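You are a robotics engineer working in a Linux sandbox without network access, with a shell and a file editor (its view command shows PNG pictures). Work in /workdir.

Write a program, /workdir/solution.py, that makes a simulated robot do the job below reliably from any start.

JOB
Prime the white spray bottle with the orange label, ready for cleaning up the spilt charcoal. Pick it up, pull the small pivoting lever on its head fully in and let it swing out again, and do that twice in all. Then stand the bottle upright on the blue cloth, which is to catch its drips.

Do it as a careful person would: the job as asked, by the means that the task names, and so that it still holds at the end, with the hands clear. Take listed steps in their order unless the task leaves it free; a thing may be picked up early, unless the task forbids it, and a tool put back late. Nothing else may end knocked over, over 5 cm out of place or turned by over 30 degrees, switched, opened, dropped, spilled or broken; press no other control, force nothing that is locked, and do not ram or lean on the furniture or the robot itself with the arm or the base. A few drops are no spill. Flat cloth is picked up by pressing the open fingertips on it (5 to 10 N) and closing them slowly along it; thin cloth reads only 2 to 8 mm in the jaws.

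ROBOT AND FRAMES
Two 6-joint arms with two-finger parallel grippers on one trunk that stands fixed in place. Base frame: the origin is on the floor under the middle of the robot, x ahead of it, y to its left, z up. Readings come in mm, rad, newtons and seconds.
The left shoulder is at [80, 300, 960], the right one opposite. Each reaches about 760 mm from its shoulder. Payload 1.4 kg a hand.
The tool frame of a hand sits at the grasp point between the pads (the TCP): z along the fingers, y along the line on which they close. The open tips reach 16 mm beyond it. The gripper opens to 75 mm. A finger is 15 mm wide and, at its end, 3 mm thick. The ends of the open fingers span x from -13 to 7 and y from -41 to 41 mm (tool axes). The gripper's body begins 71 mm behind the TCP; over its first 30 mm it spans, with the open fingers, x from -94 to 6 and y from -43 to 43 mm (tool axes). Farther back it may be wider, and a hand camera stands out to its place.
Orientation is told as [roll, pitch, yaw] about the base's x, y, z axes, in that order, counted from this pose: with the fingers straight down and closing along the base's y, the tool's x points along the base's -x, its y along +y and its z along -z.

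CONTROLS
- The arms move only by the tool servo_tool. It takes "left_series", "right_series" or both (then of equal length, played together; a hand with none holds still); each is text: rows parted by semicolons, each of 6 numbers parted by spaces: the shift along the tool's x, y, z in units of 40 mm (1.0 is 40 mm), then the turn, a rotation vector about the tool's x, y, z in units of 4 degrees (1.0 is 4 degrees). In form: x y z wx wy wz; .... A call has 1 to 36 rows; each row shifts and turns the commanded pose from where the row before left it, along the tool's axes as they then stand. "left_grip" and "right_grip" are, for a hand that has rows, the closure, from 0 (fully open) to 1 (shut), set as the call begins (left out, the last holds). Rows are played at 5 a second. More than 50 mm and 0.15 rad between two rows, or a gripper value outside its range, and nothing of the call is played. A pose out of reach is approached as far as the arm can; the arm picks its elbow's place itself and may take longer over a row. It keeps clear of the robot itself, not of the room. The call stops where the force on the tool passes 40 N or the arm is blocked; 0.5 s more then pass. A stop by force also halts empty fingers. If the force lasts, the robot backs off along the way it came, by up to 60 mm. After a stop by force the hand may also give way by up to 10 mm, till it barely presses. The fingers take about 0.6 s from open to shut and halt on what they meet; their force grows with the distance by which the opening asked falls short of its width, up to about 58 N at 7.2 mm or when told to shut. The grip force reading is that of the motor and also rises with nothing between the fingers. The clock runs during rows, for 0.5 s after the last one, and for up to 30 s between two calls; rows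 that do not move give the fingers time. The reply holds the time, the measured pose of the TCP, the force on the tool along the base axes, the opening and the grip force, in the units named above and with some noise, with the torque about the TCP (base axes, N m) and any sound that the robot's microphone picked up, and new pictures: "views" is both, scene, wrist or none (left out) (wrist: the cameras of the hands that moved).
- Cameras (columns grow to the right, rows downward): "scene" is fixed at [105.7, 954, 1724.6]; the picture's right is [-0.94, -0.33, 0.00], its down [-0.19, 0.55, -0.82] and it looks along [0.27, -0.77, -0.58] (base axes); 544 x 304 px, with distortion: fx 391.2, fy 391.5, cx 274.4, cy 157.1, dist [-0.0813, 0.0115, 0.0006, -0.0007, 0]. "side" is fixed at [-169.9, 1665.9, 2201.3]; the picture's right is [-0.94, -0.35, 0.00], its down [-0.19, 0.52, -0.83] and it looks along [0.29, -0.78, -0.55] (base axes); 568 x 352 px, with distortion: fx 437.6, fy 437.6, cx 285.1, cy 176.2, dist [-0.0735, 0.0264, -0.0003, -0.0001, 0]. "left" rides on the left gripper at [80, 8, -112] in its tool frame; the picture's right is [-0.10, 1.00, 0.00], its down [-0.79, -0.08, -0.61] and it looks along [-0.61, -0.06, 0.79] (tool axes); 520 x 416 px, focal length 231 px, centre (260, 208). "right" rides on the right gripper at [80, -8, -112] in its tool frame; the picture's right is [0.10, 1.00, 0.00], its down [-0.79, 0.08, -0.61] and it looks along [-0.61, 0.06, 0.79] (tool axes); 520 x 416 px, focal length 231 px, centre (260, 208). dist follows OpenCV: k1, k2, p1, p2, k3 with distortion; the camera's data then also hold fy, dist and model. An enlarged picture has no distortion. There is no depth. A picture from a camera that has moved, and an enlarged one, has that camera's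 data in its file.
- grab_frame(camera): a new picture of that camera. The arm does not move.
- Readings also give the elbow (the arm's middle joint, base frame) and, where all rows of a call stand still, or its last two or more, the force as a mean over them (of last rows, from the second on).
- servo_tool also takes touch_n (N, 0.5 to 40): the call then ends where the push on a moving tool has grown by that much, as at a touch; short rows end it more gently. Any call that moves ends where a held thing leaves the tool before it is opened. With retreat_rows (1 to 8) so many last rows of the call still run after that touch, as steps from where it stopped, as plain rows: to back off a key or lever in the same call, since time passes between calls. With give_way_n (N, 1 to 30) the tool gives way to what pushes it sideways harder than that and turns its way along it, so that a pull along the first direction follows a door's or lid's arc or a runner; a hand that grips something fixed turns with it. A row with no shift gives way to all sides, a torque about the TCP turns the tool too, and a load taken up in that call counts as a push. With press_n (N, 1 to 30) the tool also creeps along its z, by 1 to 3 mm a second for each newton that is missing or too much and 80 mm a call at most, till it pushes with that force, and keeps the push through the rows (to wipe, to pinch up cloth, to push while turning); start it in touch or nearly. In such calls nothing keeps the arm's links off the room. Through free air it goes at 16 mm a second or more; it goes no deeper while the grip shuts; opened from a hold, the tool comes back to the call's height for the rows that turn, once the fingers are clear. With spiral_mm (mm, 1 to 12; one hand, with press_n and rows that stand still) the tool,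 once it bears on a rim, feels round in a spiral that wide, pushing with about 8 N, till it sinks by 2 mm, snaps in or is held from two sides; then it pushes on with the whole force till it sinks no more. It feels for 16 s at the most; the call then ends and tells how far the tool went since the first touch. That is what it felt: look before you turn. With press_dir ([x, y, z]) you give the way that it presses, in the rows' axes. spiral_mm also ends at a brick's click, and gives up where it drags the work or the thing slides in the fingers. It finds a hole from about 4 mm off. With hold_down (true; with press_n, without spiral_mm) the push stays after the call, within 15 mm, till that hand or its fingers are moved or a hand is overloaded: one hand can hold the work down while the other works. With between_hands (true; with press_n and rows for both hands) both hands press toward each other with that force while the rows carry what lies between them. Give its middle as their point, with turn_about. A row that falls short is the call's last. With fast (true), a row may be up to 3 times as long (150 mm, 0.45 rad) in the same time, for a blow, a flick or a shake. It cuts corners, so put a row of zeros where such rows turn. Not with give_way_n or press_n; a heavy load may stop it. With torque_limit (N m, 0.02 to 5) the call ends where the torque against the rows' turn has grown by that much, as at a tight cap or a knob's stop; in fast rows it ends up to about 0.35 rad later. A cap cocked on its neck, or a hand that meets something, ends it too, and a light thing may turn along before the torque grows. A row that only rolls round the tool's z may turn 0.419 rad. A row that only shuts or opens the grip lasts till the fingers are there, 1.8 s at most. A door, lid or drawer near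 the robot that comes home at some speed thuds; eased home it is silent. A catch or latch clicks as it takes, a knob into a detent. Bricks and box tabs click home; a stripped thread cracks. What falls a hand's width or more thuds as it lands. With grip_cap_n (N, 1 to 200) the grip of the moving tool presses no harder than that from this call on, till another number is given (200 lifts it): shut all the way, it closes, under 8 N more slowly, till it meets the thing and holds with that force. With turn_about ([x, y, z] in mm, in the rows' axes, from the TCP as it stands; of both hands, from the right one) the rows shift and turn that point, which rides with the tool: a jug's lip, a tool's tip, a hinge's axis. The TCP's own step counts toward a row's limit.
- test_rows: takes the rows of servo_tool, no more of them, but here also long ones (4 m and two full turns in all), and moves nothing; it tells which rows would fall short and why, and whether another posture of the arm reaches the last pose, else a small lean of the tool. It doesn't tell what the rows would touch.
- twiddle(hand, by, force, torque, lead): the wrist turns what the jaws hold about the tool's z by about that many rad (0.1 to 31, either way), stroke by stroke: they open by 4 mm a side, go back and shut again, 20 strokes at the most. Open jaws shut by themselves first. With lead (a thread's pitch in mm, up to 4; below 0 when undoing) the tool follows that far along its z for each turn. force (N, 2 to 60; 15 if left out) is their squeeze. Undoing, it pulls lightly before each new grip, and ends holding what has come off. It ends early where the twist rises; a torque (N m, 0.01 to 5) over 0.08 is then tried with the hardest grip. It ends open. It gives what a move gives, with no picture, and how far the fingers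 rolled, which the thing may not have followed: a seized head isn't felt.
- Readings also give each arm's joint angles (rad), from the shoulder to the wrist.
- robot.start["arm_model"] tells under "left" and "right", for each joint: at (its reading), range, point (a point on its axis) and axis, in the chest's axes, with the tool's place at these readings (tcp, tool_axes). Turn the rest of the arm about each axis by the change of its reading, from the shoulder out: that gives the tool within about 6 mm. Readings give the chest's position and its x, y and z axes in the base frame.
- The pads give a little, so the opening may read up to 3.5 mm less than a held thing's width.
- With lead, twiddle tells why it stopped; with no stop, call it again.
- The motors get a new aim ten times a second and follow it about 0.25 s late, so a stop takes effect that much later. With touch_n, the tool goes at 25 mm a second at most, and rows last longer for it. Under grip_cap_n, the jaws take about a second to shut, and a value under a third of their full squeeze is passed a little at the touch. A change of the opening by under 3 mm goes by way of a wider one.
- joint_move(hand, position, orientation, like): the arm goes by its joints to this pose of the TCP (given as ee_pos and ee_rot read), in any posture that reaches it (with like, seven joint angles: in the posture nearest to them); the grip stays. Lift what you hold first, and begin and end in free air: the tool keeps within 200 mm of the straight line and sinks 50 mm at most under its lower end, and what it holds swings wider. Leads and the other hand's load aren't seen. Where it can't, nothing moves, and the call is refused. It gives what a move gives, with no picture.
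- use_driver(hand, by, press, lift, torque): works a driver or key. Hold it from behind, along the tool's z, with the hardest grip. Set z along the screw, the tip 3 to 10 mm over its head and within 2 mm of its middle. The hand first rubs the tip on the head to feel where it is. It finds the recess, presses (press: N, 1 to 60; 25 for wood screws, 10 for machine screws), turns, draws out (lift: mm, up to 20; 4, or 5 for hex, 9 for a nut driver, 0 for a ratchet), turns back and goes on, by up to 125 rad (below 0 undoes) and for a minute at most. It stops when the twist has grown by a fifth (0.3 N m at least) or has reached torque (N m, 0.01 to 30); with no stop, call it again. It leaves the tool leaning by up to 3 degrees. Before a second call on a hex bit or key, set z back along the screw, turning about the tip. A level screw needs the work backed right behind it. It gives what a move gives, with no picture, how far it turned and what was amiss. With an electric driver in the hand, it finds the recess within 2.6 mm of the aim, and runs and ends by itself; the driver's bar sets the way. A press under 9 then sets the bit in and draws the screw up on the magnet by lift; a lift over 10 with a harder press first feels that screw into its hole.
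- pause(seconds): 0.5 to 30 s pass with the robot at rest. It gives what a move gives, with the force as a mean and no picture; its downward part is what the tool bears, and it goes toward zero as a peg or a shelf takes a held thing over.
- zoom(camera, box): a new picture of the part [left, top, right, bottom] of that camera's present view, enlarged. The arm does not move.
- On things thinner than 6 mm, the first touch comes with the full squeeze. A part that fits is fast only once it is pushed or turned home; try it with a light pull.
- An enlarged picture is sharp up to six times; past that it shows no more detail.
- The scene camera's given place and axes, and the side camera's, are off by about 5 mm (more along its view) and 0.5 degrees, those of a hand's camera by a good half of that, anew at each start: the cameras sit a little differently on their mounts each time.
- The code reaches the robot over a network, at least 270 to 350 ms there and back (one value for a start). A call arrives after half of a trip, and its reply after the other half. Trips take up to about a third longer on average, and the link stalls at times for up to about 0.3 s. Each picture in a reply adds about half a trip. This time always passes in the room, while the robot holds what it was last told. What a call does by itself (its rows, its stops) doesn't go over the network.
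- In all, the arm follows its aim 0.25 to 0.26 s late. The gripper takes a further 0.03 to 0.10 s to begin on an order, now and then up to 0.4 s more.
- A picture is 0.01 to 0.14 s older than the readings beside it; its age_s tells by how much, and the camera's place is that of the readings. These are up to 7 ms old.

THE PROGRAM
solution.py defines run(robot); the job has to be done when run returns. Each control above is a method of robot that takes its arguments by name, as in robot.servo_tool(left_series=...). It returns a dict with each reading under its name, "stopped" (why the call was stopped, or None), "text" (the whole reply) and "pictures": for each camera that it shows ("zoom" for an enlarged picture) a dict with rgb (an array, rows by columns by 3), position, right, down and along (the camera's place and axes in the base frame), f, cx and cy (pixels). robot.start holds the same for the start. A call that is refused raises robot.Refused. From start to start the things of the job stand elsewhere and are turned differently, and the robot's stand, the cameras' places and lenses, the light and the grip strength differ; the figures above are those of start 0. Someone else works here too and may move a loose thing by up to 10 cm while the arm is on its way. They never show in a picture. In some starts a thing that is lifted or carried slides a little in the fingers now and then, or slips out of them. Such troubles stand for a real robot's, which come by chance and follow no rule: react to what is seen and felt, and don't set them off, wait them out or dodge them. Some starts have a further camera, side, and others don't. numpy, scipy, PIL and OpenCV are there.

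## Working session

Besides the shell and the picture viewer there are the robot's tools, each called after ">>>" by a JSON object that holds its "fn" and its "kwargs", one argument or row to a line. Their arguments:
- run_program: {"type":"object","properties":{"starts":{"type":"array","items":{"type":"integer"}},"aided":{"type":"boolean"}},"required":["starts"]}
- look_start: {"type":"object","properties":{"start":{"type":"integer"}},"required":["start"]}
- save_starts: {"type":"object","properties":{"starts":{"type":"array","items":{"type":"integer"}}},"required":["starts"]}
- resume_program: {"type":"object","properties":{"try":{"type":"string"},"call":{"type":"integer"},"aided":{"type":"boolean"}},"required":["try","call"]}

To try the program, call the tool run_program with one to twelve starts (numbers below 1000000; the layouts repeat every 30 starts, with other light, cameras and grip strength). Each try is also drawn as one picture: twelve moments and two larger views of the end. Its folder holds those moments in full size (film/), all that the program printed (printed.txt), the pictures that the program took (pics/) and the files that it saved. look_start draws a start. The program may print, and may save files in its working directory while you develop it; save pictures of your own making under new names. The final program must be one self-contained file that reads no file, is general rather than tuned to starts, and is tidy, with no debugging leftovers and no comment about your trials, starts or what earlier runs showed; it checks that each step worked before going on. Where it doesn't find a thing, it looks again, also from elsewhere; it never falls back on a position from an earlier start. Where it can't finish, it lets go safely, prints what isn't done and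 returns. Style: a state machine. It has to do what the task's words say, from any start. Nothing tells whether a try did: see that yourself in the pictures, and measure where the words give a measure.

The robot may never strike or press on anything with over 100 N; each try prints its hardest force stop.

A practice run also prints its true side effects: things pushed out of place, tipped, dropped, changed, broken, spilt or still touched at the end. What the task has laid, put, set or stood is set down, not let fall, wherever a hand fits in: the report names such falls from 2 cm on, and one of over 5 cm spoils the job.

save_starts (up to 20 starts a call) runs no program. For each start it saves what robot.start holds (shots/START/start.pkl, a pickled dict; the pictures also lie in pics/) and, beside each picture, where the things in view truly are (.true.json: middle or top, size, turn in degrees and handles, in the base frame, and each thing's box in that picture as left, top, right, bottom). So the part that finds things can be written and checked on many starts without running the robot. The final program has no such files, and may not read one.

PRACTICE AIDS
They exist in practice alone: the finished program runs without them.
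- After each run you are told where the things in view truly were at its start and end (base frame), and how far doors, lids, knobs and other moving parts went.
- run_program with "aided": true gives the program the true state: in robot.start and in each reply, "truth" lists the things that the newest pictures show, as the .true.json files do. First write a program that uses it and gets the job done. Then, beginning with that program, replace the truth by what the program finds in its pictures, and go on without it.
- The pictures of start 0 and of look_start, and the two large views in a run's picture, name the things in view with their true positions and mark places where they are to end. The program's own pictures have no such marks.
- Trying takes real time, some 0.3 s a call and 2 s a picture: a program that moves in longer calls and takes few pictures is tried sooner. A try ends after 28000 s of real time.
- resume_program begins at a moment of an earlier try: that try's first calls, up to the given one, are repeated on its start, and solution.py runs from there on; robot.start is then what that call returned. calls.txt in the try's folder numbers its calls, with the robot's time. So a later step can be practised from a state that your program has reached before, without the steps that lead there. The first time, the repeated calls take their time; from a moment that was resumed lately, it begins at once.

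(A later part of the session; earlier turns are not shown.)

>>> {"fn": "run_program", "kwargs": {
  "starts": [61,62,63,66,68,72,81,83],
  "aided": true
}}

```text
start 61: the program ran to its end; ended at 122 s after 79 calls; force stops 0; side effects: none; picture: runs/015_start61/film.png
truly, at the start (base frame, mm): spray bottle middle [674.0, -135.0, 1045.0], turned -140.0 degrees; spray bottle trigger middle [702.0, -112.0, 1135.0], turned to -0.0 degrees (shut 0.0, open 20.0); face cloth middle [522.0, 178.0, 913.0], its own corners [[391.0, 299.0, 913.0], [399.0, 56.0, 914.0], [645.0, 63.0, 913.0], [637.0, 305.0, 914.0]], 100% lying open; pill box's Monday lid middle [372.0, 546.0, 784.0], turned to -0.0 degrees (shut 0.0, open 125.0); pill box's Tuesday lid middle [398.0, 545.0, 784.0], turned to -0.0 degrees (shut 0.0, open 125.0); pill box's Wednesday lid middle [424.0, 543.0, 784.0], turned to -0.0 degrees (shut 0.0, open 125.0); pill box's Thursday lid middle [450.0, 541.0, 784.0], turned to -0.0 degrees (shut 0.0, open 125.0); pill box's Friday lid middle [476.0, 539.0, 784.0], turned to -0.0 degrees (shut 0.0, open 125.0); pill box middle [450.0, 542.0, 771.0], turned -4.0 degrees; pill box's Saturday lid middle [502.0, 537.0, 784.0], turned to -0.0 degrees (shut 0.0, open 125.0); pill box's Sunday lid middle [528.0, 536.0, 784.0], turned to -0.0 degrees (shut 0.0, open 125.0); top sink unit drawer middle [576.0, 102.0, 779.0], slid to 0.0 (shut 0.0, open 475.0)
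truly, at the end (base frame, mm): spray bottle middle [514.0, 183.0, 1049.0], turned -128.0 degrees; spray bottle trigger middle [535.0, 211.0, 1140.0], turned to -0.0 degrees (shut 0.0, open 20.0); face cloth middle [522.0, 178.0, 913.0], its own corners [[391.0, 299.0, 913.0], [399.0, 56.0, 914.0], [645.0, 63.0, 913.0], [637.0, 305.0, 914.0]], 100% lying open
truly, parts that move: spray bottle trigger turns from 0 (shut) to 20 (open) degrees: -0 at the start, -0 to 20 on the way, -0 at the end; pill box's Monday lid turns from 0 (shut) to 125 (open) degrees: -0 at the start, -0 to -0 on the way, -0 at the end; pill box's Tuesday lid turns from 0 (shut) to 125 (open) degrees: -0 at the start, -0 to -0 on the way, -0 at the end; pill box's Wednesday lid turns from 0 (shut) to 125 (open) degrees: -0 at the start, -0 to -0 on the way, -0 at the end; pill box's Thursday lid turns from 0 (shut) to 125 (open) degrees: -0 at the start, -0 to -0 on the way, -0 at the end; pill box's Friday lid turns from 0 (shut) to 125 (open) degrees: -0 at the start, -0 to -0 on the way, -0 at the end; pill box's Saturday lid turns from 0 (shut) to 125 (open) degrees: -0 at the start, -0 to -0 on the way, -0 at the end; pill box's Sunday lid turns from 0 (shut) to 125 (open) degrees: -0 at the start, -0 to -0 on the way, -0 at the end
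LIFT: stopped in row 13 (right hand): the held thing left the tool; the commanded pose is now the measured one
Done: the bottle is primed and stands on the cloth.

start 62: the program ran to its end; ended at 193 s after 134 calls; force stops 0; side effects: none; picture: runs/015_start62/film.png
truly, at the start (base frame, mm): spray bottle middle [550.0, -242.0, 1045.0], turned -167.0 degrees; spray bottle trigger middle [586.0, -234.0, 1135.0], turned to -0.0 degrees (shut 0.0, open 20.0); face cloth middle [672.0, 128.0, 913.0], its own corners [[541.0, 249.0, 913.0], [549.0, 6.0, 914.0], [795.0, 13.0, 913.0], [787.0, 255.0, 914.0]], 100% lying open; pill box's Monday lid middle [522.0, 496.0, 784.0], turned to -0.0 degrees (shut 0.0, open 125.0); pill box's Tuesday lid middle [548.0, 495.0, 784.0], turned to -0.0 degrees (shut 0.0, open 125.0); pill box's Wednesday lid middle [574.0, 493.0, 784.0], turned to -0.0 degrees (shut 0.0, open 125.0); pill box's Thursday lid middle [600.0, 491.0, 784.0], turned to -0.0 degrees (shut 0.0, open 125.0); pill box middle [600.0, 492.0, 771.0], turned -4.0 degrees; pill box's Friday lid middle [626.0, 489.0, 784.0], turned to -0.0 degrees (shut 0.0, open 125.0); pill box's Saturday lid middle [652.0, 487.0, 784.0], turned to -0.0 degrees (shut 0.0, open 125.0); pill box's Sunday lid middle [678.0, 486.0, 784.0], turned to -0.0 degrees (shut 0.0, open 125.0); kitchen scale tare button middle [550.0, 631.0, 779.0], slid to -0.0 (shut 0.0, open 2.0); top sink unit drawer middle [726.0, 52.0, 779.0], slid to 0.0 (shut 0.0, open 475.0)
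truly, at the end (base frame, mm): spray bottle middle [550.0, -242.0, 1045.0], turned -167.0 degrees; spray bottle trigger middle [586.0, -234.0, 1135.0], turned to -0.0 degrees (shut 0.0, open 20.0); face cloth middle [672.0, 128.0, 913.0], its own corners [[541.0, 249.0, 913.0], [549.0, 6.0, 914.0], [795.0, 13.0, 913.0], [787.0, 255.0, 914.0]], 100% lying open; pill box's Monday lid middle [522.0, 496.0, 784.0], turned to -0.0 degrees (shut 0.0, open 125.0)
truly, parts that move: spray bottle trigger turns from 0 (shut) to 20 (open) degrees: -0 at the start, -0 to -0 on the way, -0 at the end; pill box's Monday lid turns from 0 (shut) to 125 (open) degrees: -0 at the start, -0 to -0 on the way, -0 at the end; pill box's Tuesday lid turns from 0 (shut) to 125 (open) degrees: -0 at the start, -0 to -0 on the way, -0 at the end; pill box's Wednesday lid turns from 0 (shut) to 125 (open) degrees: -0 at the start, -0 to -0 on the way, -0 at the end; pill box's Thursday lid turns from 0 (shut) to 125 (open) degrees: -0 at the start, -0 to -0 on the way, -0 at the end; pill box's Friday lid turns from 0 (shut) to 125 (open) degrees: -0 at the start, -0 to -0 on the way, -0 at the end; pill box's Saturday lid turns from 0 (shut) to 125 (open) degrees: -0 at the start, -0 to -0 on the way, -0 at the end; pill box's Sunday lid turns from 0 (shut) to 125 (open) degrees: -0 at the start, -0 to -0 on the way, -0 at the end
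PICK: the right camera does not show the bottle where it was
PICK: the right camera does not show the bottle where it was
PICK: the right camera does not show the bottle where it was
PICK: the right camera does not show the bottle where it was
PICK: the right camera does not show the bottle where it was
PICK: the right camera does not show the bottle where it was
PICK: the right camera does not show the bottle where it was
PICK: the right camera does not show the bottle where it was
PICK: the right camera does not show the bottle where it was
PICK: the right camera does not show the bottle where it was
Not done: the lever was pulled 0 of 2 times.
Not done: the bottle was not stood on the cloth.

start 63: the program ran to its end; ended at 87 s after 51 calls; force stops 0; side effects: none; picture: runs/015_start63/film.png
truly, at the start (base frame, mm): spray bottle middle [648.0, -121.0, 1045.0], turned -106.0 degrees; spray bottle trigger middle [658.0, -85.0, 1135.0], turned to -0.0 degrees (shut 0.0, open 20.0); face cloth middle [522.0, 78.0, 913.0], its own corners [[391.0, 199.0, 913.0], [399.0, -44.0, 914.0], [645.0, -37.0, 913.0], [637.0, 205.0, 914.0]], 100% lying open; pill box's Monday lid middle [372.0, 446.0, 784.0], turned to -0.0 degrees (shut 0.0, open 125.0); pill box's Tuesday lid middle [398.0, 445.0, 784.0], turned to -0.0 degrees (shut 0.0, open 125.0); pill box's Wednesday lid middle [424.0, 443.0, 784.0], turned to -0.0 degrees (shut 0.0, open 125.0); pill box's Thursday lid middle [450.0, 441.0, 784.0], turned to -0.0 degrees (shut 0.0, open 125.0); pill box's Friday lid middle [476.0, 439.0, 784.0], turned to -0.0 degrees (shut 0.0, open 125.0); pill box middle [450.0, 442.0, 771.0], turned -4.0 degrees; kitchen scale tare button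 middle [400.0, 581.0, 779.0], slid to -0.0 (shut 0.0, open 2.0)
truly, at the end (base frame, mm): spray bottle middle [520.0, 77.0, 1049.0], turned -119.0 degrees; spray bottle trigger middle [536.0, 107.0, 1140.0], turned to -0.0 degrees (shut 0.0, open 20.0); face cloth middle [522.0, 78.0, 913.0], its own corners [[391.0, 199.0, 913.0], [399.0, -44.0, 914.0], [645.0, -37.0, 913.0], [637.0, 205.0, 914.0]], 100% lying open; pill box's Tuesday lid middle [398.0, 445.0, 784.0], turned to -0.0 degrees (shut 0.0, open 125.0); pill box's Wednesday lid middle [424.0, 443.0, 784.0], turned to -0.0 degrees (shut 0.0, open 125.0); pill box's Thursday lid middle [450.0, 441.0, 784.0], turned to -0.0 degrees (shut 0.0, open 125.0); pill box's Friday lid middle [476.0, 439.0, 784.0], turned to -0.0 degrees (shut 0.0, open 125.0); pill box middle [450.0, 442.0, 771.0], turned -4.0 degrees; pill box's Saturday lid middle [502.0, 437.0, 784.0], turned to -0.0 degrees (shut 0.0, open 125.0); pill box's Sunday lid middle [528.0, 436.0, 784.0], turned to -0.0 degrees (shut 0.0, open 125.0)
truly, parts that move: spray bottle trigger turns from 0 (shut) to 20 (open) degrees: -0 at the start, -0 to 20 on the way, -0 at the end; pill box's Monday lid turns from 0 (shut) to 125 (open) degrees: -0 at the start, -0 to -0 on the way, -0 at the end; pill box's Tuesday lid turns from 0 (shut) to 125 (open) degrees: -0 at the start, -0 to -0 on the way, -0 at the end; pill box's Wednesday lid turns from 0 (shut) to 125 (open) degrees: -0 at the start, -0 to -0 on the way, -0 at the end; pill box's Thursday lid turns from 0 (shut) to 125 (open) degrees: -0 at the start, -0 to -0 on the way, -0 at the end; pill box's Friday lid turns from 0 (shut) to 125 (open) degrees: -0 at the start, -0 to -0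 on the way, -0 at the end; kitchen scale tare button slides from 0 (shut) to 2 (open) mm: -0 at the start, -0 to -0 on the way, -0 at the end; pill box's Saturday lid turns from 0 (shut) to 125 (open) degrees: -0 at the start, -0 to -0 on the way, -0 at the end
Done: the bottle is primed and stands on the cloth.

start 66: the program ran to its end; ended at 89 s after 59 calls; force stops 0; side effects: none; picture: runs/015_start66/film.png
truly, at the start (base frame, mm): spray bottle middle [411.0, -227.0, 1045.0], turned 156.0 degrees; spray bottle trigger middle [445.0, -242.0, 1135.0], turned to -0.0 degrees (shut 0.0, open 20.0); face cloth middle [522.0, 128.0, 913.0], its own corners [[391.0, 249.0, 913.0], [399.0, 6.0, 914.0], [645.0, 13.0, 913.0], [637.0, 255.0, 914.0]], 100% lying open; pill box's Monday lid middle [372.0, 496.0, 784.0], turned to -0.0 degrees (shut 0.0, open 125.0); pill box's Tuesday lid middle [398.0, 495.0, 784.0], turned to -0.0 degrees (shut 0.0, open 125.0); pill box's Wednesday lid middle [424.0, 493.0, 784.0], turned to -0.0 degrees (shut 0.0, open 125.0); pill box's Thursday lid middle [450.0, 491.0, 784.0], turned to -0.0 degrees (shut 0.0, open 125.0); pill box's Friday lid middle [476.0, 489.0, 784.0], turned to -0.0 degrees (shut 0.0, open 125.0); pill box middle [450.0, 492.0, 771.0], turned -4.0 degrees; pill box's Saturday lid middle [502.0, 487.0, 784.0], turned to -0.0 degrees (shut 0.0, open 125.0); pill box's Sunday lid middle [528.0, 486.0, 784.0], turned to -0.0 degrees (shut 0.0, open 125.0); kitchen scale tare button middle [400.0, 631.0, 779.0], slid to -0.0 (shut 0.0, open 2.0); top sink unit drawer middle [576.0, 52.0, 779.0], slid to 0.0 (shut 0.0, open 475.0)
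truly, at the end (base frame, mm): spray bottle middle [537.0, 119.0, 1048.0], turned 132.0 degrees; spray bottle trigger middle [561.0, 91.0, 1139.0], turned to -0.0 degrees (shut 0.0, open 20.0); face cloth middle [522.0, 128.0, 913.0], its own corners [[391.0, 249.0, 913.0], [399.0, 6.0, 914.0], [645.0, 12.0, 913.0], [637.0, 255.0, 914.0]], 100% lying open
truly, parts that move: spray bottle trigger turns from 0 (shut) to 20 (open) degrees: -0 at the start, -0 to 20 on the way, -0 at the end; pill box's Monday lid turns from 0 (shut) to 125 (open) degrees: -0 at the start, -0 to -0 on the way, -0 at the end; pill box's Tuesday lid turns from 0 (shut) to 125 (open) degrees: -0 at the start, -0 to -0 on the way, -0 at the end; pill box's Wednesday lid turns from 0 (shut) to 125 (open) degrees: -0 at the start, -0 to -0 on the way, -0 at the end; pill box's Thursday lid turns from 0 (shut) to 125 (open) degrees: -0 at the start, -0 to -0 on the way, -0 at the end; pill box's Friday lid turns from 0 (shut) to 125 (open) degrees: -0 at the start, -0 to -0 on the way, -0 at the end; pill box's Saturday lid turns from 0 (shut) to 125 (open) degrees: -0 at the start, -0 to -0 on the way, -0 at the end; pill box's Sunday lid turns from 0 (shut) to 125 (open) degrees: -0 at the start, -0 to -0 on the way, -0 at the end
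Done: the bottle is primed and stands on the cloth.

start 68: the program ran to its end; ended at 231 s after 146 calls; force stops 0; side effects: none; picture: runs/015_start68/film.png
truly, at the start (base frame, mm): spray bottle middle [442.0, -65.0, 1045.0], turned 25.0 degrees; spray bottle trigger middle [408.0, -80.0, 1135.0], turned to -0.0 degrees (shut 0.0, open 20.0); face cloth middle [572.0, 178.0, 913.0], its own corners [[441.0, 299.0, 913.0], [449.0, 56.0, 914.0], [695.0, 63.0, 913.0], [687.0, 305.0, 914.0]], 100% lying open; pill box's Monday lid middle [422.0, 546.0, 784.0], turned to -0.0 degrees (shut 0.0, open 125.0); pill box's Tuesday lid middle [448.0, 545.0, 784.0], turned to -0.0 degrees (shut 0.0, open 125.0); pill box's Wednesday lid middle [474.0, 543.0, 784.0], turned to -0.0 degrees (shut 0.0, open 125.0); pill box's Thursday lid middle [500.0, 541.0, 784.0], turned to -0.0 degrees (shut 0.0, open 125.0); pill box middle [500.0, 542.0, 771.0], turned -4.0 degrees; pill box's Friday lid middle [526.0, 539.0, 784.0], turned to -0.0 degrees (shut 0.0, open 125.0); pill box's Saturday lid middle [552.0, 537.0, 784.0], turned to -0.0 degrees (shut 0.0, open 125.0); pill box's Sunday lid middle [578.0, 536.0, 784.0], turned to -0.0 degrees (shut 0.0, open 125.0); top sink unit drawer middle [626.0, 102.0, 779.0], slid to 0.0 (shut 0.0, open 475.0)
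truly, at the end (base frame, mm): spray bottle middle [583.0, 179.0, 1048.0], turned 2.0 degrees; spray bottle trigger middle [546.0, 178.0, 1139.0], turned to -0.0 degrees (shut 0.0, open 20.0); face cloth middle [572.0, 178.0, 913.0], its own corners [[441.0, 299.0, 913.0], [449.0, 56.0, 914.0], [695.0, 62.0, 913.0], [687.0, 305.0, 914.0]], 100% lying open; pill box's Monday lid middle [422.0, 546.0, 784.0], turned to -0.0 degrees (shut 0.0, open 125.0)
truly, parts that move: spray bottle trigger turns from 0 (shut) to 20 (open) degrees: -0 at the start, -0 to 20 on the way, -0 at the end; pill box's Monday lid turns from 0 (shut) to 125 (open) degrees: -0 at the start, -0 to -0 on the way, -0 at the end; pill box's Tuesday lid turns from 0 (shut) to 125 (open) degrees: -0 at the start, -0 to -0 on the way, -0 at the end; pill box's Wednesday lid turns from 0 (shut) to 125 (open) degrees: -0 at the start, -0 to -0 on the way, -0 at the end; pill box's Thursday lid turns from 0 (shut) to 125 (open) degrees: -0 at the start, -0 to -0 on the way, -0 at the end; pill box's Friday lid turns from 0 (shut) to 125 (open) degrees: -0 at the start, -0 to -0 on the way, -0 at the end; pill box's Saturday lid turns from 0 (shut) to 125 (open) degrees: -0 at the start, -0 to -0 on the way, -0 at the end; pill box's Sunday lid turns from 0 (shut) to 125 (open) degrees: -0 at the start, -0 to -0 on the way, -0 at the end
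LIFT: stopped in row 16 (right hand): the held thing left the tool; the commanded pose is now the measured one
LIFT: stopped in row 16 (left hand): the held thing left the tool; the commanded pose is now the measured one
LIFT: the left camera does not show the bottle where it was
RECOVER: stopped in row 1 (left hand): the held thing left the tool; the commanded pose is now the measured one
Done: the bottle is primed and stands on the cloth.

start 72: the program ran to its end; ended at 99 s after 62 calls; force stops 0; side effects: none; picture: runs/015_start72/film.png
truly, at the start (base frame, mm): spray bottle middle [531.0, -176.0, 1045.0], turned 142.0 degrees; spray bottle trigger middle [560.0, -198.0, 1135.0], turned to -0.0 degrees (shut 0.0, open 20.0); face cloth middle [572.0, 178.0, 913.0], its own corners [[441.0, 299.0, 913.0], [449.0, 56.0, 914.0], [695.0, 63.0, 913.0], [687.0, 305.0, 914.0]], 100% lying open; pill box's Monday lid middle [422.0, 546.0, 784.0], turned to -0.0 degrees (shut 0.0, open 125.0); pill box's Tuesday lid middle [448.0, 545.0, 784.0], turned to -0.0 degrees (shut 0.0, open 125.0); pill box's Wednesday lid middle [474.0, 543.0, 784.0], turned to -0.0 degrees (shut 0.0, open 125.0); pill box's Thursday lid middle [500.0, 541.0, 784.0], turned to -0.0 degrees (shut 0.0, open 125.0); pill box middle [500.0, 542.0, 771.0], turned -4.0 degrees; pill box's Friday lid middle [526.0, 539.0, 784.0], turned to -0.0 degrees (shut 0.0, open 125.0); top sink unit drawer middle [626.0, 102.0, 779.0], slid to 0.0 (shut 0.0, open 475.0)
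truly, at the end (base frame, mm): spray bottle middle [566.0, 189.0, 1048.0], turned 129.0 degrees; spray bottle trigger middle [589.0, 160.0, 1139.0], turned to -0.0 degrees (shut 0.0, open 20.0); face cloth middle [572.0, 178.0, 913.0], its own corners [[441.0, 299.0, 913.0], [449.0, 56.0, 914.0], [695.0, 63.0, 913.0], [687.0, 305.0, 914.0]], 100% lying open
truly, parts that move: spray bottle trigger turns from 0 (shut) to 20 (open) degrees: -0 at the start, -0 to 20 on the way, -0 at the end; pill box's Monday lid turns from 0 (shut) to 125 (open) degrees: -0 at the start, -0 to -0 on the way, -0 at the end; pill box's Tuesday lid turns from 0 (shut) to 125 (open) degrees: -0 at the start, -0 to -0 on the way, -0 at the end; pill box's Wednesday lid turns from 0 (shut) to 125 (open) degrees: -0 at the start, -0 to -0 on the way, -0 at the end; pill box's Thursday lid turns from 0 (shut) to 125 (open) degrees: -0 at the start, -0 to -0 on the way, -0 at the end; pill box's Friday lid turns from 0 (shut) to 125 (open) degrees: -0 at the start, -0 to -0 on the way, -0 at the end; top sink unit drawer slides from 0 (shut) to 475 (open) mm: 0 at the start, 0 to 0 on the way, 0 at the end
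Done: the bottle is primed and stands on the cloth.

start 81: the program ran to its end; ended at 113 s after 75 calls; force stops 0; side effects: none; picture: runs/015_start81/film.png
truly, at the start (base frame, mm): spray bottle middle [707.0, -132.0, 1045.0], turned -151.0 degrees; spray bottle trigger middle [739.0, -114.0, 1135.0], turned to -0.0 degrees (shut 0.0, open 20.0); face cloth middle [522.0, 128.0, 913.0], its own corners [[391.0, 249.0, 913.0], [399.0, 6.0, 914.0], [645.0, 13.0, 913.0], [637.0, 255.0, 914.0]], 100% lying open; pill box's Monday lid middle [372.0, 496.0, 784.0], turned to -0.0 degrees (shut 0.0, open 125.0); pill box's Tuesday lid middle [398.0, 495.0, 784.0], turned to -0.0 degrees (shut 0.0, open 125.0); pill box's Wednesday lid middle [424.0, 493.0, 784.0], turned to -0.0 degrees (shut 0.0, open 125.0); pill box's Thursday lid middle [450.0, 491.0, 784.0], turned to -0.0 degrees (shut 0.0, open 125.0); pill box's Friday lid middle [476.0, 489.0, 784.0], turned to -0.0 degrees (shut 0.0, open 125.0); pill box middle [450.0, 492.0, 771.0], turned -4.0 degrees; pill box's Saturday lid middle [502.0, 487.0, 784.0], turned to -0.0 degrees (shut 0.0, open 125.0); pill box's Sunday lid middle [528.0, 486.0, 784.0], turned to -0.0 degrees (shut 0.0, open 125.0); kitchen scale tare button middle [400.0, 631.0, 779.0], slid to -0.0 (shut 0.0, open 2.0); top sink unit drawer middle [576.0, 52.0, 779.0], slid to 0.0 (shut 0.0, open 475.0)
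truly, at the end (base frame, mm): spray bottle middle [528.0, 120.0, 1048.0], turned -109.0 degrees; spray bottle trigger middle [540.0, 155.0, 1139.0], turned to -0.0 degrees (shut 0.0, open 20.0); face cloth middle [522.0, 128.0, 913.0], its own corners [[391.0, 249.0, 913.0], [399.0, 6.0, 914.0], [645.0, 13.0, 913.0], [637.0, 255.0, 914.0]], 100% lying open; pill box's Monday lid middle [372.0, 496.0, 784.0], turned to -0.0 degrees (shut 0.0, open 125.0); pill box's Tuesday lid middle [398.0, 495.0, 784.0], turned to -0.0 degrees (shut 0.0, open 125.0); pill box's Wednesday lid middle [424.0, 493.0, 784.0], turned to -0.0 degrees (shut 0.0, open 125.0); pill box's Thursday lid middle [450.0, 491.0, 784.0], turned to -0.0 degrees (shut 0.0, open 125.0); pill box's Friday lid middle [476.0, 489.0, 784.0], turned to -0.0 degrees (shut 0.0, open 125.0); pill box middle [450.0, 492.0, 771.0], turned -4.0 degrees; pill box's Saturday lid middle [502.0, 487.0, 784.0], turned to -0.0 degrees (shut 0.0, open 125.0); pill box's Sunday lid middle [528.0, 486.0, 784.0], turned to -0.0 degrees (shut 0.0, open 125.0)
truly, parts that move: spray bottle trigger turns from 0 (shut) to 20 (open) degrees: -0 at the start, -0 to 20 on the way, -0 at the end; pill box's Monday lid turns from 0 (shut) to 125 (open) degrees: -0 at the start, -0 to -0 on the way, -0 at the end; pill box's Tuesday lid turns from 0 (shut) to 125 (open) degrees: -0 at the start, -0 to -0 on the way, -0 at the end; pill box's Wednesday lid turns from 0 (shut) to 125 (open) degrees: -0 at the start, -0 to -0 on the way, -0 at the end; pill box's Thursday lid turns from 0 (shut) to 125 (open) degrees: -0 at the start, -0 to -0 on the way, -0 at the end; pill box's Friday lid turns from 0 (shut) to 125 (open) degrees: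 -0 at the start, -0 to -0 on the way, -0 at the end; pill box's Saturday lid turns from 0 (shut) to 125 (open) degrees: -0 at the start, -0 to -0 on the way, -0 at the end; pill box's Sunday lid turns from 0 (shut) to 125 (open) degrees: -0 at the start, -0 to -0 on the way, -0 at the end
LIFT: stopped in row 15 (right hand): the held thing left the tool; the commanded pose is now the measured one
Done: the bottle is primed and stands on the cloth.

start 83: the program ran to its end; ended at 121 s after 75 calls; force stops 0; side effects: none; picture: runs/015_start83/film.png
truly, at the start (base frame, mm): spray bottle middle [454.0, -175.0, 1045.0], turned 88.0 degrees; spray bottle trigger middle [453.0, -212.0, 1135.0], turned to -0.0 degrees (shut 0.0, open 20.0); face cloth middle [572.0, 128.0, 913.0], its own corners [[441.0, 249.0, 913.0], [449.0, 6.0, 914.0], [695.0, 13.0, 913.0], [687.0, 255.0, 914.0]], 100% lying open; pill box's Monday lid middle [422.0, 496.0, 784.0], turned to -0.0 degrees (shut 0.0, open 125.0); pill box's Tuesday lid middle [448.0, 495.0, 784.0], turned to -0.0 degrees (shut 0.0, open 125.0); pill box's Wednesday lid middle [474.0, 493.0, 784.0], turned to -0.0 degrees (shut 0.0, open 125.0); pill box's Thursday lid middle [500.0, 491.0, 784.0], turned to -0.0 degrees (shut 0.0, open 125.0); pill box middle [500.0, 492.0, 771.0], turned -4.0 degrees; pill box's Friday lid middle [526.0, 489.0, 784.0], turned to -0.0 degrees (shut 0.0, open 125.0); pill box's Saturday lid middle [552.0, 487.0, 784.0], turned to -0.0 degrees (shut 0.0, open 125.0); pill box's Sunday lid middle [578.0, 486.0, 784.0], turned to -0.0 degrees (shut 0.0, open 125.0); top sink unit drawer middle [626.0, 52.0, 779.0], slid to 0.0 (shut 0.0, open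 475.0)
truly, at the end (base frame, mm): spray bottle middle [568.0, 123.0, 1048.0], turned 110.0 degrees; spray bottle trigger middle [581.0, 88.0, 1139.0], turned to -0.0 degrees (shut 0.0, open 20.0); face cloth middle [572.0, 128.0, 913.0], its own corners [[441.0, 249.0, 913.0], [449.0, 6.0, 914.0], [695.0, 12.0, 913.0], [687.0, 255.0, 914.0]], 100% lying open; pill box's Monday lid middle [422.0, 496.0, 784.0], turned to -0.0 degrees (shut 0.0, open 125.0); pill box's Tuesday lid middle [448.0, 495.0, 784.0], turned to -0.0 degrees (shut 0.0, open 125.0); pill box's Wednesday lid middle [474.0, 493.0, 784.0], turned to -0.0 degrees (shut 0.0, open 125.0)
truly, parts that move: spray bottle trigger turns from 0 (shut) to 20 (open) degrees: -0 at the start, -0 to 20 on the way, -0 at the end; pill box's Monday lid turns from 0 (shut) to 125 (open) degrees: -0 at the start, -0 to -0 on the way, -0 at the end; pill box's Tuesday lid turns from 0 (shut) to 125 (open) degrees: -0 at the start, -0 to -0 on the way, -0 at the end; pill box's Wednesday lid turns from 0 (shut) to 125 (open) degrees: -0 at the start, -0 to -0 on the way, -0 at the end; pill box's Thursday lid turns from 0 (shut) to 125 (open) degrees: -0 at the start, -0 to -0 on the way, -0 at the end; pill box's Friday lid turns from 0 (shut) to 125 (open) degrees: -0 at the start, -0 to -0 on the way, -0 at the end; pill box's Saturday lid turns from 0 (shut) to 125 (open) degrees: -0 at the start, -0 to -0 on the way, -0 at the end; pill box's Sunday lid turns from 0 (shut) to 125 (open) degrees: -0 at the start, -0 to -0 on the way, -0 at the end
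LIFT: stopped in row 14 (left hand): the held thing left the tool; the commanded pose is now the measured one
Done: the bottle is primed and stands on the cloth.
```

```bash
cd /workdir/runs; cut -c1-190 015_start68/log.txt | head -230
```

```text
READY bottle None cloth None
  #0 search 1 0.89 [454 -61 913 yaw -157 tilt -0.3 -0.3]
  #0 search 1 0.99 [445 -48 908 yaw -153 tilt -0.2 0.3]
  #1 3s l 5 rows  [286 328 1028 yaw -154 dip 89.4 roll -0.3] open 75.3 75.0 F -2 -2 -3 0.1  
    TRUE [442.0, -65.0, 1045.0] 25.0 -0.0
  #2 6s l 12 rows  [319 311 1152 yaw 0 dip 10.2 roll 0.1] open 75.3 75.0 F -0 3 1 0.1  
  #3 8s r 5 rows  [287 -329 1028 yaw -139 dip 89.4 roll -0.4] open 75.3 75.0 F -1 2 -4 0.0  
  #4 12s r 12 rows  [318 -310 1152 yaw -0 dip 10.3 roll -0.2] open 75.3 75.0 F -0 0 2 0.1  
SURVEY bottle [445 -48 908 yaw -153 tilt -0.2 0.3] cloth None
  #6 search 1 0.87 [454 -61 912 yaw -156 tilt -0.3 -0.3]
  #6 search 1 0.97 [444 -48 909 yaw -153 tilt -0.0 0.2]
  #7 search 1 0.96 [443 -48 908 yaw -155 tilt 0.3 -0.2]
PICK bottle [443 -48 908 yaw -155 tilt 0.3 -0.2] cloth 578 186
  #8 18s r 8 rows  [333 -102 1164 yaw 25 dip 6.9 roll -0.1] open 75.3 75.0 F -0 -3 -3 0.1  
  #9 sight 0.84 moved -1 -12 9 / 2.2
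     tcp in bottle [117 -12 250 yaw 180 dip 8.3 roll -1.9] bottle [446 -52 917 yaw -155 tilt -0.5 -2.2]
  #10 20s r 4 rows  [383 -90 1174 yaw 25 dip 4.7 roll 1.7] open 75.3 75.0 F -2 1 -1 0.0  
  #11 sight 0.93 moved 1 -4 -0 / 0.8
     tcp in bottle [65 -4 260 yaw 180 dip 6.4 roll 0.6] bottle [449 -58 917 yaw -154 tilt -1.1 -1.7]
  #12 22s r 2 rows  [409 -82 1171 yaw 26 dip 4.4 roll 1.7] open 75.3 75.0 F -5 -1 -4 0.1  
  #13 sight 0.79 moved 0 -1 -1 / 0.6
     tcp in bottle [39 -1 256 yaw -179 dip 5.8 roll 0.6] bottle [448 -59 916 yaw -155 tilt -0.8 -1.6]
  #14 24s r 3 rows  [444 -65 1167 yaw 25 dip 4.3 roll 1.3] open 75.3 75.0 F -4 -2 -2 0.0  
  #15 sight 0.62 moved -2 -2 -1 / 0.7
     tcp in bottle [-2 -2 252 yaw -180 dip 5.1 roll -0.1] bottle [444 -61 915 yaw -155 tilt -0.1 -1.6]
  #16 26s r 1 rows  [444 -66 1167 yaw 25 dip 4.6 roll 1.3] open 75.3 75.0 F -0 -0 -1 0.1  
  #17 sight 0.61 moved -0 -0 0 / 0.2
     tcp in bottle [-1 -1 252 yaw -180 dip 5.5 roll -0.2] bottle [444 -61 915 yaw -155 tilt -0.2 -1.7]
  #18 28s r 1 rows  [443 -68 1163 yaw 25 dip 5.7 roll 1.1] open 75.3 75.0 F 0 3 -1 0.0  
  #19 sight 0.62 moved -0 -0 0 / 0.1
     tcp in bottle [0 0 248 yaw -180 dip 6.5 roll -0.4] bottle [444 -61 915 yaw -155 tilt -0.2 -1.7]
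  #20 29s r 1 rows  [440 -70 1169 yaw 25 dip 5.0 roll 1.2] open 75.3 75.0 F 0 1 0 0.1  
  #21 sight 0.63 moved -0 0 -0 / 0.1
     tcp in bottle [3 0 254 yaw -180 dip 5.9 roll -0.3] bottle [444 -60 915 yaw -155 tilt -0.1 -1.8]
  #22 32s r 4 rows 1.0 [440 -70 1170 yaw 25 dip 4.8 roll 1.4] open 75.3 23.8 F 2 3 0 52.9  
    TRUE [442.0, -66.0, 1045.0] 25.0 -0.0
LIFT bottle [444 -60 915 yaw -155 tilt -0.1 -1.8] cloth 578 186
  #23 36s r 25 rows  [441 -70 1290 yaw 29 dip -9.2 roll 2.2] open 75.3 0.1 F 0 1 -2 38.9 stopped in row 16 (right hand): the held thing left the tool; the commanded pose is now the measured 
    TRUE [434.0, -71.0, 1045.0] 25.0 -0.0
  SETBACK stopped in row 16 (right hand): the held thing left the tool; the commanded pose is now the measured one
RECOVER bottle [444 -60 915 yaw -155 tilt -0.1 -1.8] cloth 578 186
  #24 38s r 4 rows 0.0 [441 -69 1289 yaw 29 dip -9.2 roll 2.2] open 75.3 74.9 F 1 -0 -0 0.0  
  #25 41s r 9 rows  [334 -128 1296 yaw 29 dip -10.1 roll 2.6] open 75.3 74.9 F 2 -0 3 0.0  
  #26 43s r 8 rows  [317 -311 1154 yaw -0 dip 9.1 roll 0.3] open 75.3 74.9 F 1 1 2 0.1  
SURVEY bottle [444 -60 915 yaw -155 tilt -0.1 -1.8] cloth 578 186
  #28 search 1 0.89 [445 -68 913 yaw -157 tilt -0.2 -0.2]
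  #28 search 1 0.93 [436 -55 908 yaw -155 tilt 0.1 0.3]
  #29 search 1 0.97 [438 -59 906 yaw -154 tilt -0.1 0.6]
PICK bottle [438 -59 906 yaw -154 tilt -0.1 0.6] cloth 578 186
  #30 50s r 8 rows  [326 -111 1165 yaw 25 dip 7.2 roll -1.4] open 75.3 74.9 F -0 -2 -3 0.2  
  #31 sight 0.85 moved -2 -10 11 / 2.5
     tcp in bottle [117 -9 251 yaw 180 dip 8.5 roll -2.7] bottle [438 -60 917 yaw -154 tilt -0.6 -1.8]
  #32 52s r 4 rows  [374 -98 1172 yaw 26 dip 4.5 roll 1.5] open 75.3 74.9 F -5 -1 -2 0.1  
  #33 sight 0.86 moved 1 -3 -0 / 0.6
     tcp in bottle [68 -3 258 yaw 180 dip 6.0 roll 0.6] bottle [441 -65 917 yaw -154 tilt -1.0 -1.4]
  #34 54s r 3 rows  [403 -86 1172 yaw 26 dip 4.3 roll 1.3] open 75.3 74.9 F -4 -1 -4 0.0  
  #35 sight 0.77 moved 0 -1 -0 / 0.8
     tcp in bottle [36 -1 257 yaw -180 dip 5.9 roll 0.2] bottle [441 -65 916 yaw -155 tilt -1.0 -1.7]
  #36 56s r 3 rows  [434 -74 1167 yaw 26 dip 4.3 roll 1.4] open 75.3 74.9 F -4 -2 -3 0.1  
  #37 sight 0.59 moved 1 -0 -0 / 0.9
     tcp in bottle [4 0 251 yaw -179 dip 5.5 roll 0.1] bottle [440 -65 916 yaw -156 tilt -0.5 -1.7]
  #38 59s r 4 rows 1.0 [435 -73 1170 yaw 26 dip 4.0 roll 1.5] open 75.3 24.1 F -2 0 0 53.0  
    TRUE [434.0, -72.0, 1045.0] 24.0 -0.0
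LIFT bottle [440 -65 916 yaw -156 tilt -0.5 -1.7] cloth 578 186
  #39 66s r 32 rows  [503 44 1214 yaw 69 dip 4.4 roll 1.6] open 75.3 24.1 F -6 -3 -12 52.9  
    TRUE [501.0, 48.0, 1086.0] 68.0 -0.0
     err -5 -2 -1 0.7 lead 70 13.1 model 12.8 margin 0.65
    TRUE [500.0, 48.0, 1086.0] 68.0 -0.0
  #40 sight 0.55 moved 1 -2 -3 / 1.0
     tcp in bottle [1 -1 254 yaw -179 dip 5.5 roll -0.0] bottle [500 52 960 yaw -112 tilt 1.1 -1.7]
PUMP bottle [500 52 960 yaw -112 tilt 1.1 -1.7] cloth 578 186
  #41 70s l 12 rows  [384 77 1172 yaw -22 dip -21.9 roll 0.7] open 75.3 24.1 F 1 1 2 0.1  
    TRUE [501.0, 48.0, 1086.0] 68.0 -0.0
  #42 sight 0.79 moved -3 1 -4 / 2.5
     tcp in bottle [19 -119 213 yaw 91 dip -23.5 roll 1.4] bottle [494 47 956 yaw -113 tilt 1.7 0.1]
  #43 73s l 4 rows  [429 58 1155 yaw -23 dip -20.2 roll -0.0] open 75.3 24.1 F -4 3 -1 0.0  
  #44 sight 0.74 moved 3 3 0 / 1.1
     tcp in bottle [21 -72 197 yaw 90 dip -20.7 roll 0.6] bottle [501 48 956 yaw -113 tilt 0.7 0.4]
  #45 75s l 1 rows  [434 62 1161 yaw -23 dip -22.5 roll -0.4] open 75.3 24.1 F -4 2 -1 0.1  
  #46 sight 0.79 moved 0 0 0 / 0.3
     tcp in bottle [16 -68 204 yaw 90 dip -23.1 roll 0.1] bottle [501 49 957 yaw -113 tilt 0.7 0.2]
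  #47 77s l 3 rows  [462 47 1163 yaw -23 dip -22.7 roll -0.9] open 75.3 24.1 F -5 2 -0 0.1  
    TRUE [501.0, 47.0, 1086.0] 68.0 -0.0
  #48 sight 0.72 moved 1 1 -1 / 0.7
     tcp in bottle [20 -38 207 yaw 90 dip -22.7 roll -0.4] bottle [504 49 956 yaw -113 tilt 0.2 0.4]
  #49 78s l 1 rows  [464 51 1165 yaw -22 dip -23.5 roll -0.9] open 75.3 24.1 F -2 0 2 0.1  
  #50 sight 0.74 moved -0 -0 0 / 0.1
     tcp in bottle [16 -37 209 yaw 90 dip -23.5 roll -0.5] bottle [504 50 956 yaw -113 tilt 0.2 0.4]
  #51 80s l 1 rows  [464 51 1164 yaw -23 dip -23.5 roll -0.5] open 75.3 24.1 F 0 -0 2 0.1  
  #52 sight 0.74 moved -1 -0 -0 / 0.0
     tcp in bottle [15 -37 208 yaw 90 dip -23.5 roll -0.1] bottle [503 49 956 yaw -113 tilt 0.1 0.4]
  #53 82s l 1 rows  [462 50 1158 yaw -23 dip -22.9 roll -0.3] open 75.3 24.1 F 0 -0 2 0.1  
  #54 sight 0.76 moved -1 -1 -0 / 0.2
     tcp in bottle [15 -38 203 yaw 90 dip -23.0 roll 0.2] bottle [502 48 956 yaw -113 tilt 0.3 0.4]
  #55 84s l 3 rows  [490 36 1156 yaw -23 dip -22.8 roll -0.1] open 75.3 24.1 F -6 4 -1 0.2  
  #56 sight 0.53 moved -1 3 -5 / 0.6
     tcp in bottle [20 -5 204 yaw 89 dip -23.1 roll 0.8] bottle [500 50 951 yaw -112 tilt 0.6 0.7]
  #57 86s l 1 rows  [494 37 1155 yaw -22 dip -22.6 roll -1.1] open 75.3 24.1 F -3 0 -1 0.0  
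  #58 sight 0.55 moved 1 -1 3 / 0.2
     tcp in bottle [18 -4 201 yaw 90 dip -23.0 roll -0.3] bottle [502 50 954 yaw -112 tilt 0.7 0.6]
  #59 87s l 1 rows  [496 38 1156 yaw -22 dip -22.4 roll -0.8] open 75.3 24.1 F -4 3 -1 0.0  
  #60 sight 0.53 moved -1 1 -2 / 0.2
     tcp in bottle [16 -1 203 yaw 90 dip -22.8 roll 0.1] bottle [501 50 952 yaw -112 tilt 0.7 0.7]
  #61 90s l 4 rows 1.0 [498 42 1155 yaw -21 dip -22.1 roll -0.3] open 49.5 24.1 F -2 2 0 53.0  
    TRUE [501.0, 45.0, 1086.0] 68.0 20.0
  #62 92s l 4 rows 0.0 [496 38 1155 yaw -22 dip -22.2 roll -0.2] open 75.0 24.1 F -3 2 -1 0.0  
    TRUE [501.0, 46.0, 1086.0] 68.0 -0.0
  #63 94s l 4 rows 1.0 [498 41 1154 yaw -22 dip -22.0 roll 0.1] open 49.6 24.1 F -1 3 0 52.8  
    TRUE [501.0, 45.0, 1086.0] 68.0 20.0
  #64 96s l 4 rows 0.0 [496 37 1155 yaw -23 dip -22.0 roll -0.4] open 74.5 24.1 F -2 1 -1 0.1  
    TRUE [501.0, 46.0, 1086.0] 69.0 -0.0
  #65 98s l 9 rows  [390 84 1159 yaw -22 dip -22.6 roll -1.2] open 74.5 24.1 F 3 -3 1 0.0  
  #66 102s l 13 rows  [322 308 1148 yaw -0 dip 10.0 roll 0.1] open 74.5 24.1 F 1 0 -4 0.1  
DELIVER bottle [501 50 952 yaw -112 tilt 0.7 0.7] cloth 578 186
  #67 sight 0.54 moved -0 -1 -0 / 0.7
     tcp in bottle [0 -2 254 yaw -179 dip 4.9 roll 0.2] bottle [499 47 960 yaw -111 tilt 1.3 -1.0]
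  #70 110s r 29 rows  [507 5 1170 yaw 0 dip 3.6 roll 1.4] open 74.5 24.1 F 0 1 1 52.9  
    TRUE [508.0, 4.0, 1045.0] -1.0 -0.0
     err -1 -1 3 0.4 lead 3 0.4 model 0.0 margin 0.72
  #71 113s r 4 rows 0.0 [508 5 1169 yaw -0 dip 3.7 roll 1.5] open 74.5 75.1 F 1 0 -0 0.2  
    TRUE [509.0, 3.0, 1045.0] -1.0 -0.0
  #72 116s r 9 rows  [390 7 1168 yaw 0 dip 3.7 roll 1.5] open 74.5 75.1 F 3 4 2 0.0  
  #73 120s r 15 rows  [319 -310 1152 yaw -0 dip 9.5 roll -0.3] open 74.5 75.1 F 1 2 1 0.0  
SURVEY bottle [513 9 915 yaw 179 tilt -1.3 -1.3] cloth 578 186
  #75 search 1 0.84 [521 7 913 yaw 178 tilt -0.1 -0.3]
  #75 search 1 1.00 [510 19 909 yaw 178 tilt 0.4 0.1]
  #76 search 1 0.95 [511 17 906 yaw 179 tilt 0.4 -0.4]
PICK bottle [511 17 906 yaw 179 tilt 0.4 -0.4] cloth 578 186
  #77 127s l 13 rows  [391 20 1171 yaw -1 dip 6.7 roll 0.7] open 74.5 75.1 F -1 3 -2 0.1  
  #78 sight 0.89 moved -2 -18 4 / 2.2
     tcp in bottle [120 -17 261 yaw -179 dip 6.5 roll 2.4] bottle [510 -8 910 yaw 178 tilt 0.2 1.6]
  #79 129s l 4 rows  [440 0 1167 yaw -2 dip 6.2 roll -1.5] open 74.5 75.1 F -4 4 -4 0.0  
  #80 sight 0.91 moved 5 3 1 / 0.6
     tcp in bottle [76 4 256 yaw -180 dip 6.4 roll -0.4] bottle [517 -3 911 yaw 178 tilt -0.2 1.2]
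  #81 131s l 1 rows  [450 3 1169 yaw -2 dip 5.6 roll -1.7] open 74.5 75.1 F -3 4 -3 0.1  
  #82 sight 0.93 moved 0 1 1 / 0.7
     tcp in bottle [66 2 258 yaw 180 dip 6.4 roll -0.3] bottle [519 -4 912 yaw 178 tilt -0.7 1.5]
  #83 133s l 2 rows  [479 4 1165 yaw -1 dip 5.4 roll -1.0] open 74.5 75.1 F -4 2 -3 0.0  
  #84 sight 0.75 moved -0 1 -0 / 0.3
     tcp in bottle [37 1 253 yaw -180 dip 5.9 roll 0.5] bottle [518 -3 912 yaw 179 tilt -0.5 1.6]
  #85 135s l 3 rows  [514 5 1166 yaw -2 dip 4.9 roll -2.0] open 74.5 75.1 F -4 4 -3 0.2  
  #86 sight 0.61 moved -1 1 -0 / 0.5
     tcp in bottle [0 1 255 yaw 180 dip 5.1 roll -0.3] bottle [515 -2 912 yaw 178 tilt -0.1 1.6]
  #87 136s l 1 rows  [514 5 1164 yaw -2 dip 5.9 roll -1.5] open 74.5 75.1 F -5 4 -4 0.1  
  #88 sight 0.53 moved -1 -0 -0 / 0.6
     tcp in bottle [-0 1 253 yaw -180 dip 5.8 roll 0.7] bottle [513 -4 911 yaw 179 tilt 0.2 2.1]
  #89 139s l 4 rows 1.0 [513 5 1163 yaw -2 dip 6.1 roll -1.4] open 24.0 75.1 F -3 2 0 52.6  
LIFT bottle [513 -4 911 yaw 179 tilt 0.2 2.1] cloth 578 186
  #90 144s l 16 rows  [523 28 1272 yaw 0 dip -3.0 roll -9.6] open 0.0 75.1 F -1 -0 -1 40.4 stopped in row 16 (left hand): the held thing left the tool; the commanded pose is now the measured
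    TRUE [507.0, 4.0, 1045.0] -2.0 -0.0
  SETBACK stopped in row 16 (left hand): the held thing left the tool; the commanded pose is now the measured one
RECOVER bottle [513 -4 911 yaw 179 tilt 0.2 2.1] cloth 578 186
  #91 146s l 4 rows 0.0 [523 28 1272 yaw 0 dip -3.0 roll -9.6] open 74.9 75.1 F -2 1 -1 0.1  
  #92 149s l 9 rows  [406 28 1271 yaw 0 dip -2.6 roll -9.3] open 74.9 75.1 F 3 -4 4 0.1  
  #93 152s l 12 rows  [322 311 1155 yaw -0 dip 9.1 roll -0.0] open 74.9 75.1 F 1 -2 2 0.1  
SURVEY bottle [513 -4 911 yaw 179 tilt 0.2 2.1] cloth 578 186
  #95 search 1 0.86 [519 9 912 yaw 178 tilt -0.1 -0.3]
  #95 search 1 0.98 [508 18 907 yaw 179 tilt 0.3 0.2]
  #96 search 1 0.97 [509 18 906 yaw 179 tilt 0.4 -0.3]
PICK bottle [509 18 906 yaw 179 tilt 0.4 -0.3] cloth 578 186
  #97 159s l 12 rows  [387 22 1169 yaw -1 dip 6.8 roll 0.5] open 74.9 75.1 F -1 3 -2 0.1  
  #98 sight 0.90 moved -2 -18 4 / 2.2
     tcp in bottle [123 -17 260 yaw -179 dip 6.8 roll 2.1] bottle [508 -7 910 yaw 178 tilt 0.0 1.6]
  #99 161s l 4 rows  [442 2 1168 yaw -2 dip 5.6 roll -1.4] open 74.9 75.1 F -3 3 -4 0.1  
  #100 sight 0.92 moved 6 4 2 / 0.9
     tcp in bottle [71 5 257 yaw 180 dip 6.5 roll -0.1] bottle [517 -2 912 yaw 178 tilt -0.9 1.3]
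  #101 163s l 3 rows  [477 5 1166 yaw -2 dip 5.2 roll -1.8] open 74.9 75.1 F -2 0 -2 0.1  
  #102 sight 0.73 moved -0 2 1 / 0.2
     tcp in bottle [36 2 254 yaw -180 dip 6.3 roll -0.4] bottle [518 -1 913 yaw 178 tilt -1.1 1.4]
  #103 165s l 3 rows  [511 6 1163 yaw -2 dip 4.9 roll -1.3] open 74.9 75.1 F -5 4 -3 0.0  
  #104 sight 0.59 moved -2 1 -1 / 1.1
     tcp in bottle [0 1 251 yaw 180 dip 5.0 roll 0.5] bottle [512 -1 912 yaw 178 tilt -0.0 1.7]
  #105 168s l 4 rows 1.0 [511 5 1166 yaw -2 dip 4.7 roll -1.5] open 24.2 75.1 F -3 2 -0 53.0  
LIFT bottle [512 -1 912 yaw 178 tilt -0.0 1.7] cloth 578 186
  #106 173s l 16 rows  [528 26 1236 yaw -0 dip 0.7 roll -5.2] open 25.4 75.1 F 0 -2 -4 0.2  
    TRUE [520.0, 37.0, 1050.0] 0.0 -0.0
     err -0 -1 26 5.4 lead 45 7.6 model 13.0 margin 0.79
    TRUE [519.0, 28.0, 1045.0] -1.0 -0.0
  #107 sight 0.07 moved -4 -6 -25 / 1.7
  SETBACK the left camera does not show the bottle where it was
RECOVER bottle [553 3 987 yaw -180 tilt -5.3 5.1] cloth 578 186
  #108 174s l 16 rows  [524 27 1263 yaw -0 dip -3.0 roll -8.3] open 0.1 75.1 F 1 -0 -0 41.0 stopped in row 1 (left hand): the held thing left the tool; the commanded pose is now the measured
  SETBACK stopped in row 1 (left hand): the held thing left the tool; the commanded pose is now the measured one
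RECOVER bottle [553 3 987 yaw -180 tilt -5.3 5.1] cloth 578 186
  #109 176s l 4 rows 0.0 [524 27 1262 yaw -0 dip -2.9 roll -8.3] open 74.7 75.1 F -1 0 -3 0.0  
    TRUE [519.0, 27.0, 1045.0] -1.0 -0.0
  #110 179s l 8 rows  [407 28 1261 yaw -0 dip -2.9 roll -8.3] open 74.7 75.1 F 4 -4 4 0.0  
  #111 182s l 12 rows  [321 310 1154 yaw 0 dip 8.9 roll -0.2] open 74.7 75.1 F 0 -3 3 0.0  
SURVEY bottle [553 3 987 yaw -180 tilt -5.3 5.1] cloth 578 186
  #113 search 1 0.83 [531 32 912 yaw 179 tilt -0.1 -0.4]
  #113 search 1 0.98 [518 44 909 yaw 179 tilt 0.5 -0.1]
  #114 search 1 0.96 [520 41 906 yaw -180 tilt 0.4 -0.3]
PICK bottle [520 41 906 yaw -180 tilt 0.4 -0.3] cloth 578 186
  #115 189s l 12 rows  [398 42 1169 yaw 0 dip 6.6 roll 0.8] open 74.7 75.1 F -1 2 -2 0.1  
  #116 sight 0.91 moved -1 -17 5 / 2.3
     tcp in bottle [123 -16 259 yaw -179 dip 6.6 roll 2.4] bottle [521 17 910 yaw 179 tilt -0.0 1.6]
  #117 191s l 4 rows  [454 25 1169 yaw -1 dip 5.8 roll -1.7] open 74.7 75.1 F -6 5 -4 0.1  
  #118 sight 0.92 moved 5 3 1 / 1.1
     tcp in bottle [71 3 258 yaw -179 dip 6.6 roll -0.7] bottle [529 22 912 yaw 179 tilt -0.9 1.0]
  #119 193s l 3 rows  [489 26 1167 yaw -2 dip 4.9 roll -1.7] open 74.7 75.1 F -0 -0 1 0.0  
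  #120 sight 0.80 moved -0 2 1 / 0.6
     tcp in bottle [36 3 255 yaw -180 dip 5.9 roll -0.8] bottle [529 24 912 yaw 178 tilt -0.9 0.9]
  #121 195s l 1 rows  [491 27 1168 yaw -2 dip 4.6 roll -0.9] open 74.7 75.1 F 1 -2 2 0.0  
  #122 sight 0.78 moved 0 0 0 / 1.1
     tcp in bottle [34 2 256 yaw 179 dip 5.8 roll 0.5] bottle [530 22 913 yaw 179 tilt -1.2 1.4]
  #123 197s l 1 rows  [490 28 1162 yaw -2 dip 5.2 roll -1.0] open 74.7 75.1 F 5 -5 3 0.0  
  #124 sight 0.78 moved -1 -0 -0 / 0.8
     tcp in bottle [35 1 250 yaw 179 dip 5.8 roll 0.6] bottle [527 21 913 yaw 179 tilt -0.5 1.6]
  #125 198s l 1 rows  [488 31 1161 yaw -0 dip 5.5 roll -1.1] open 74.7 75.1 F -1 1 -2 0.1  
  #126 sight 0.81 moved -1 -2 -0 / 0.5
     tcp in bottle [36 -4 249 yaw -179 dip 5.6 roll 0.6] bottle [524 19 912 yaw 179 tilt -0.1 1.7]
  #127 200s l 3 rows  [518 27 1174 yaw -1 dip 5.1 roll -2.4] open 74.7 75.1 F -5 4 -3 0.1  
  #128 sight 0.69 moved -1 3 -1 / 1.4
     tcp in bottle [5 2 263 yaw -178 dip 5.3 roll -1.4] bottle [523 24 911 yaw 178 tilt -0.2 0.9]
  #129 202s l 1 rows  [521 27 1165 yaw -2 dip 5.8 roll -1.6] open 74.7 75.1 F 1 -2 3 0.2  
  #130 sight 0.62 moved 0 1 -0 / 0.6
     tcp in bottle [2 3 254 yaw 179 dip 5.5 roll -0.6] bottle [522 25 911 yaw 178 tilt 0.3 1.1]
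  #131 204s l 1 rows  [522 29 1164 yaw -2 dip 6.1 roll -1.3] open 74.7 75.1 F 2 -3 2 0.1  
  #132 sight 0.61 moved 0 0 0 / 1.2
     tcp in bottle [1 1 252 yaw 179 dip 6.5 roll 0.5] bottle [524 22 912 yaw 179 tilt -0.3 1.8]
  #133 206s l 4 rows 1.0 [521 30 1162 yaw -2 dip 6.3 roll -0.9] open 24.0 75.1 F 3 -2 3 53.1  
LIFT bottle [524 22 912 yaw 179 tilt -0.3 1.8] cloth 578 186
  #134 210s l 14 rows  [526 29 1208 yaw -0 dip 6.4 roll -0.8] open 24.0 75.1 F -6 7 -15 53.3  
    TRUE [523.0, 28.0, 1088.0] 1.0 -0.0
     err -2 3 1 0.4 lead 68 13.0 model 12.9 margin 0.78
  #135 sight 0.55 moved 1 -1 1 / 1.8
     tcp in bottle [2 -1 250 yaw 179 dip 7.5 roll 0.1] bottle [533 25 958 yaw -179 tilt -1.1 1.0]
DELIVER bottle [533 25 958 yaw -179 tilt -1.1 1.0] cloth 578 186
  #136 sight 0.54 moved 0 -0 0 / 0.3
     tcp in bottle [2 -1 249 yaw 179 dip 7.8 roll 0.2] bottle [534 24 959 yaw -179 tilt -1.4 1.0]
```

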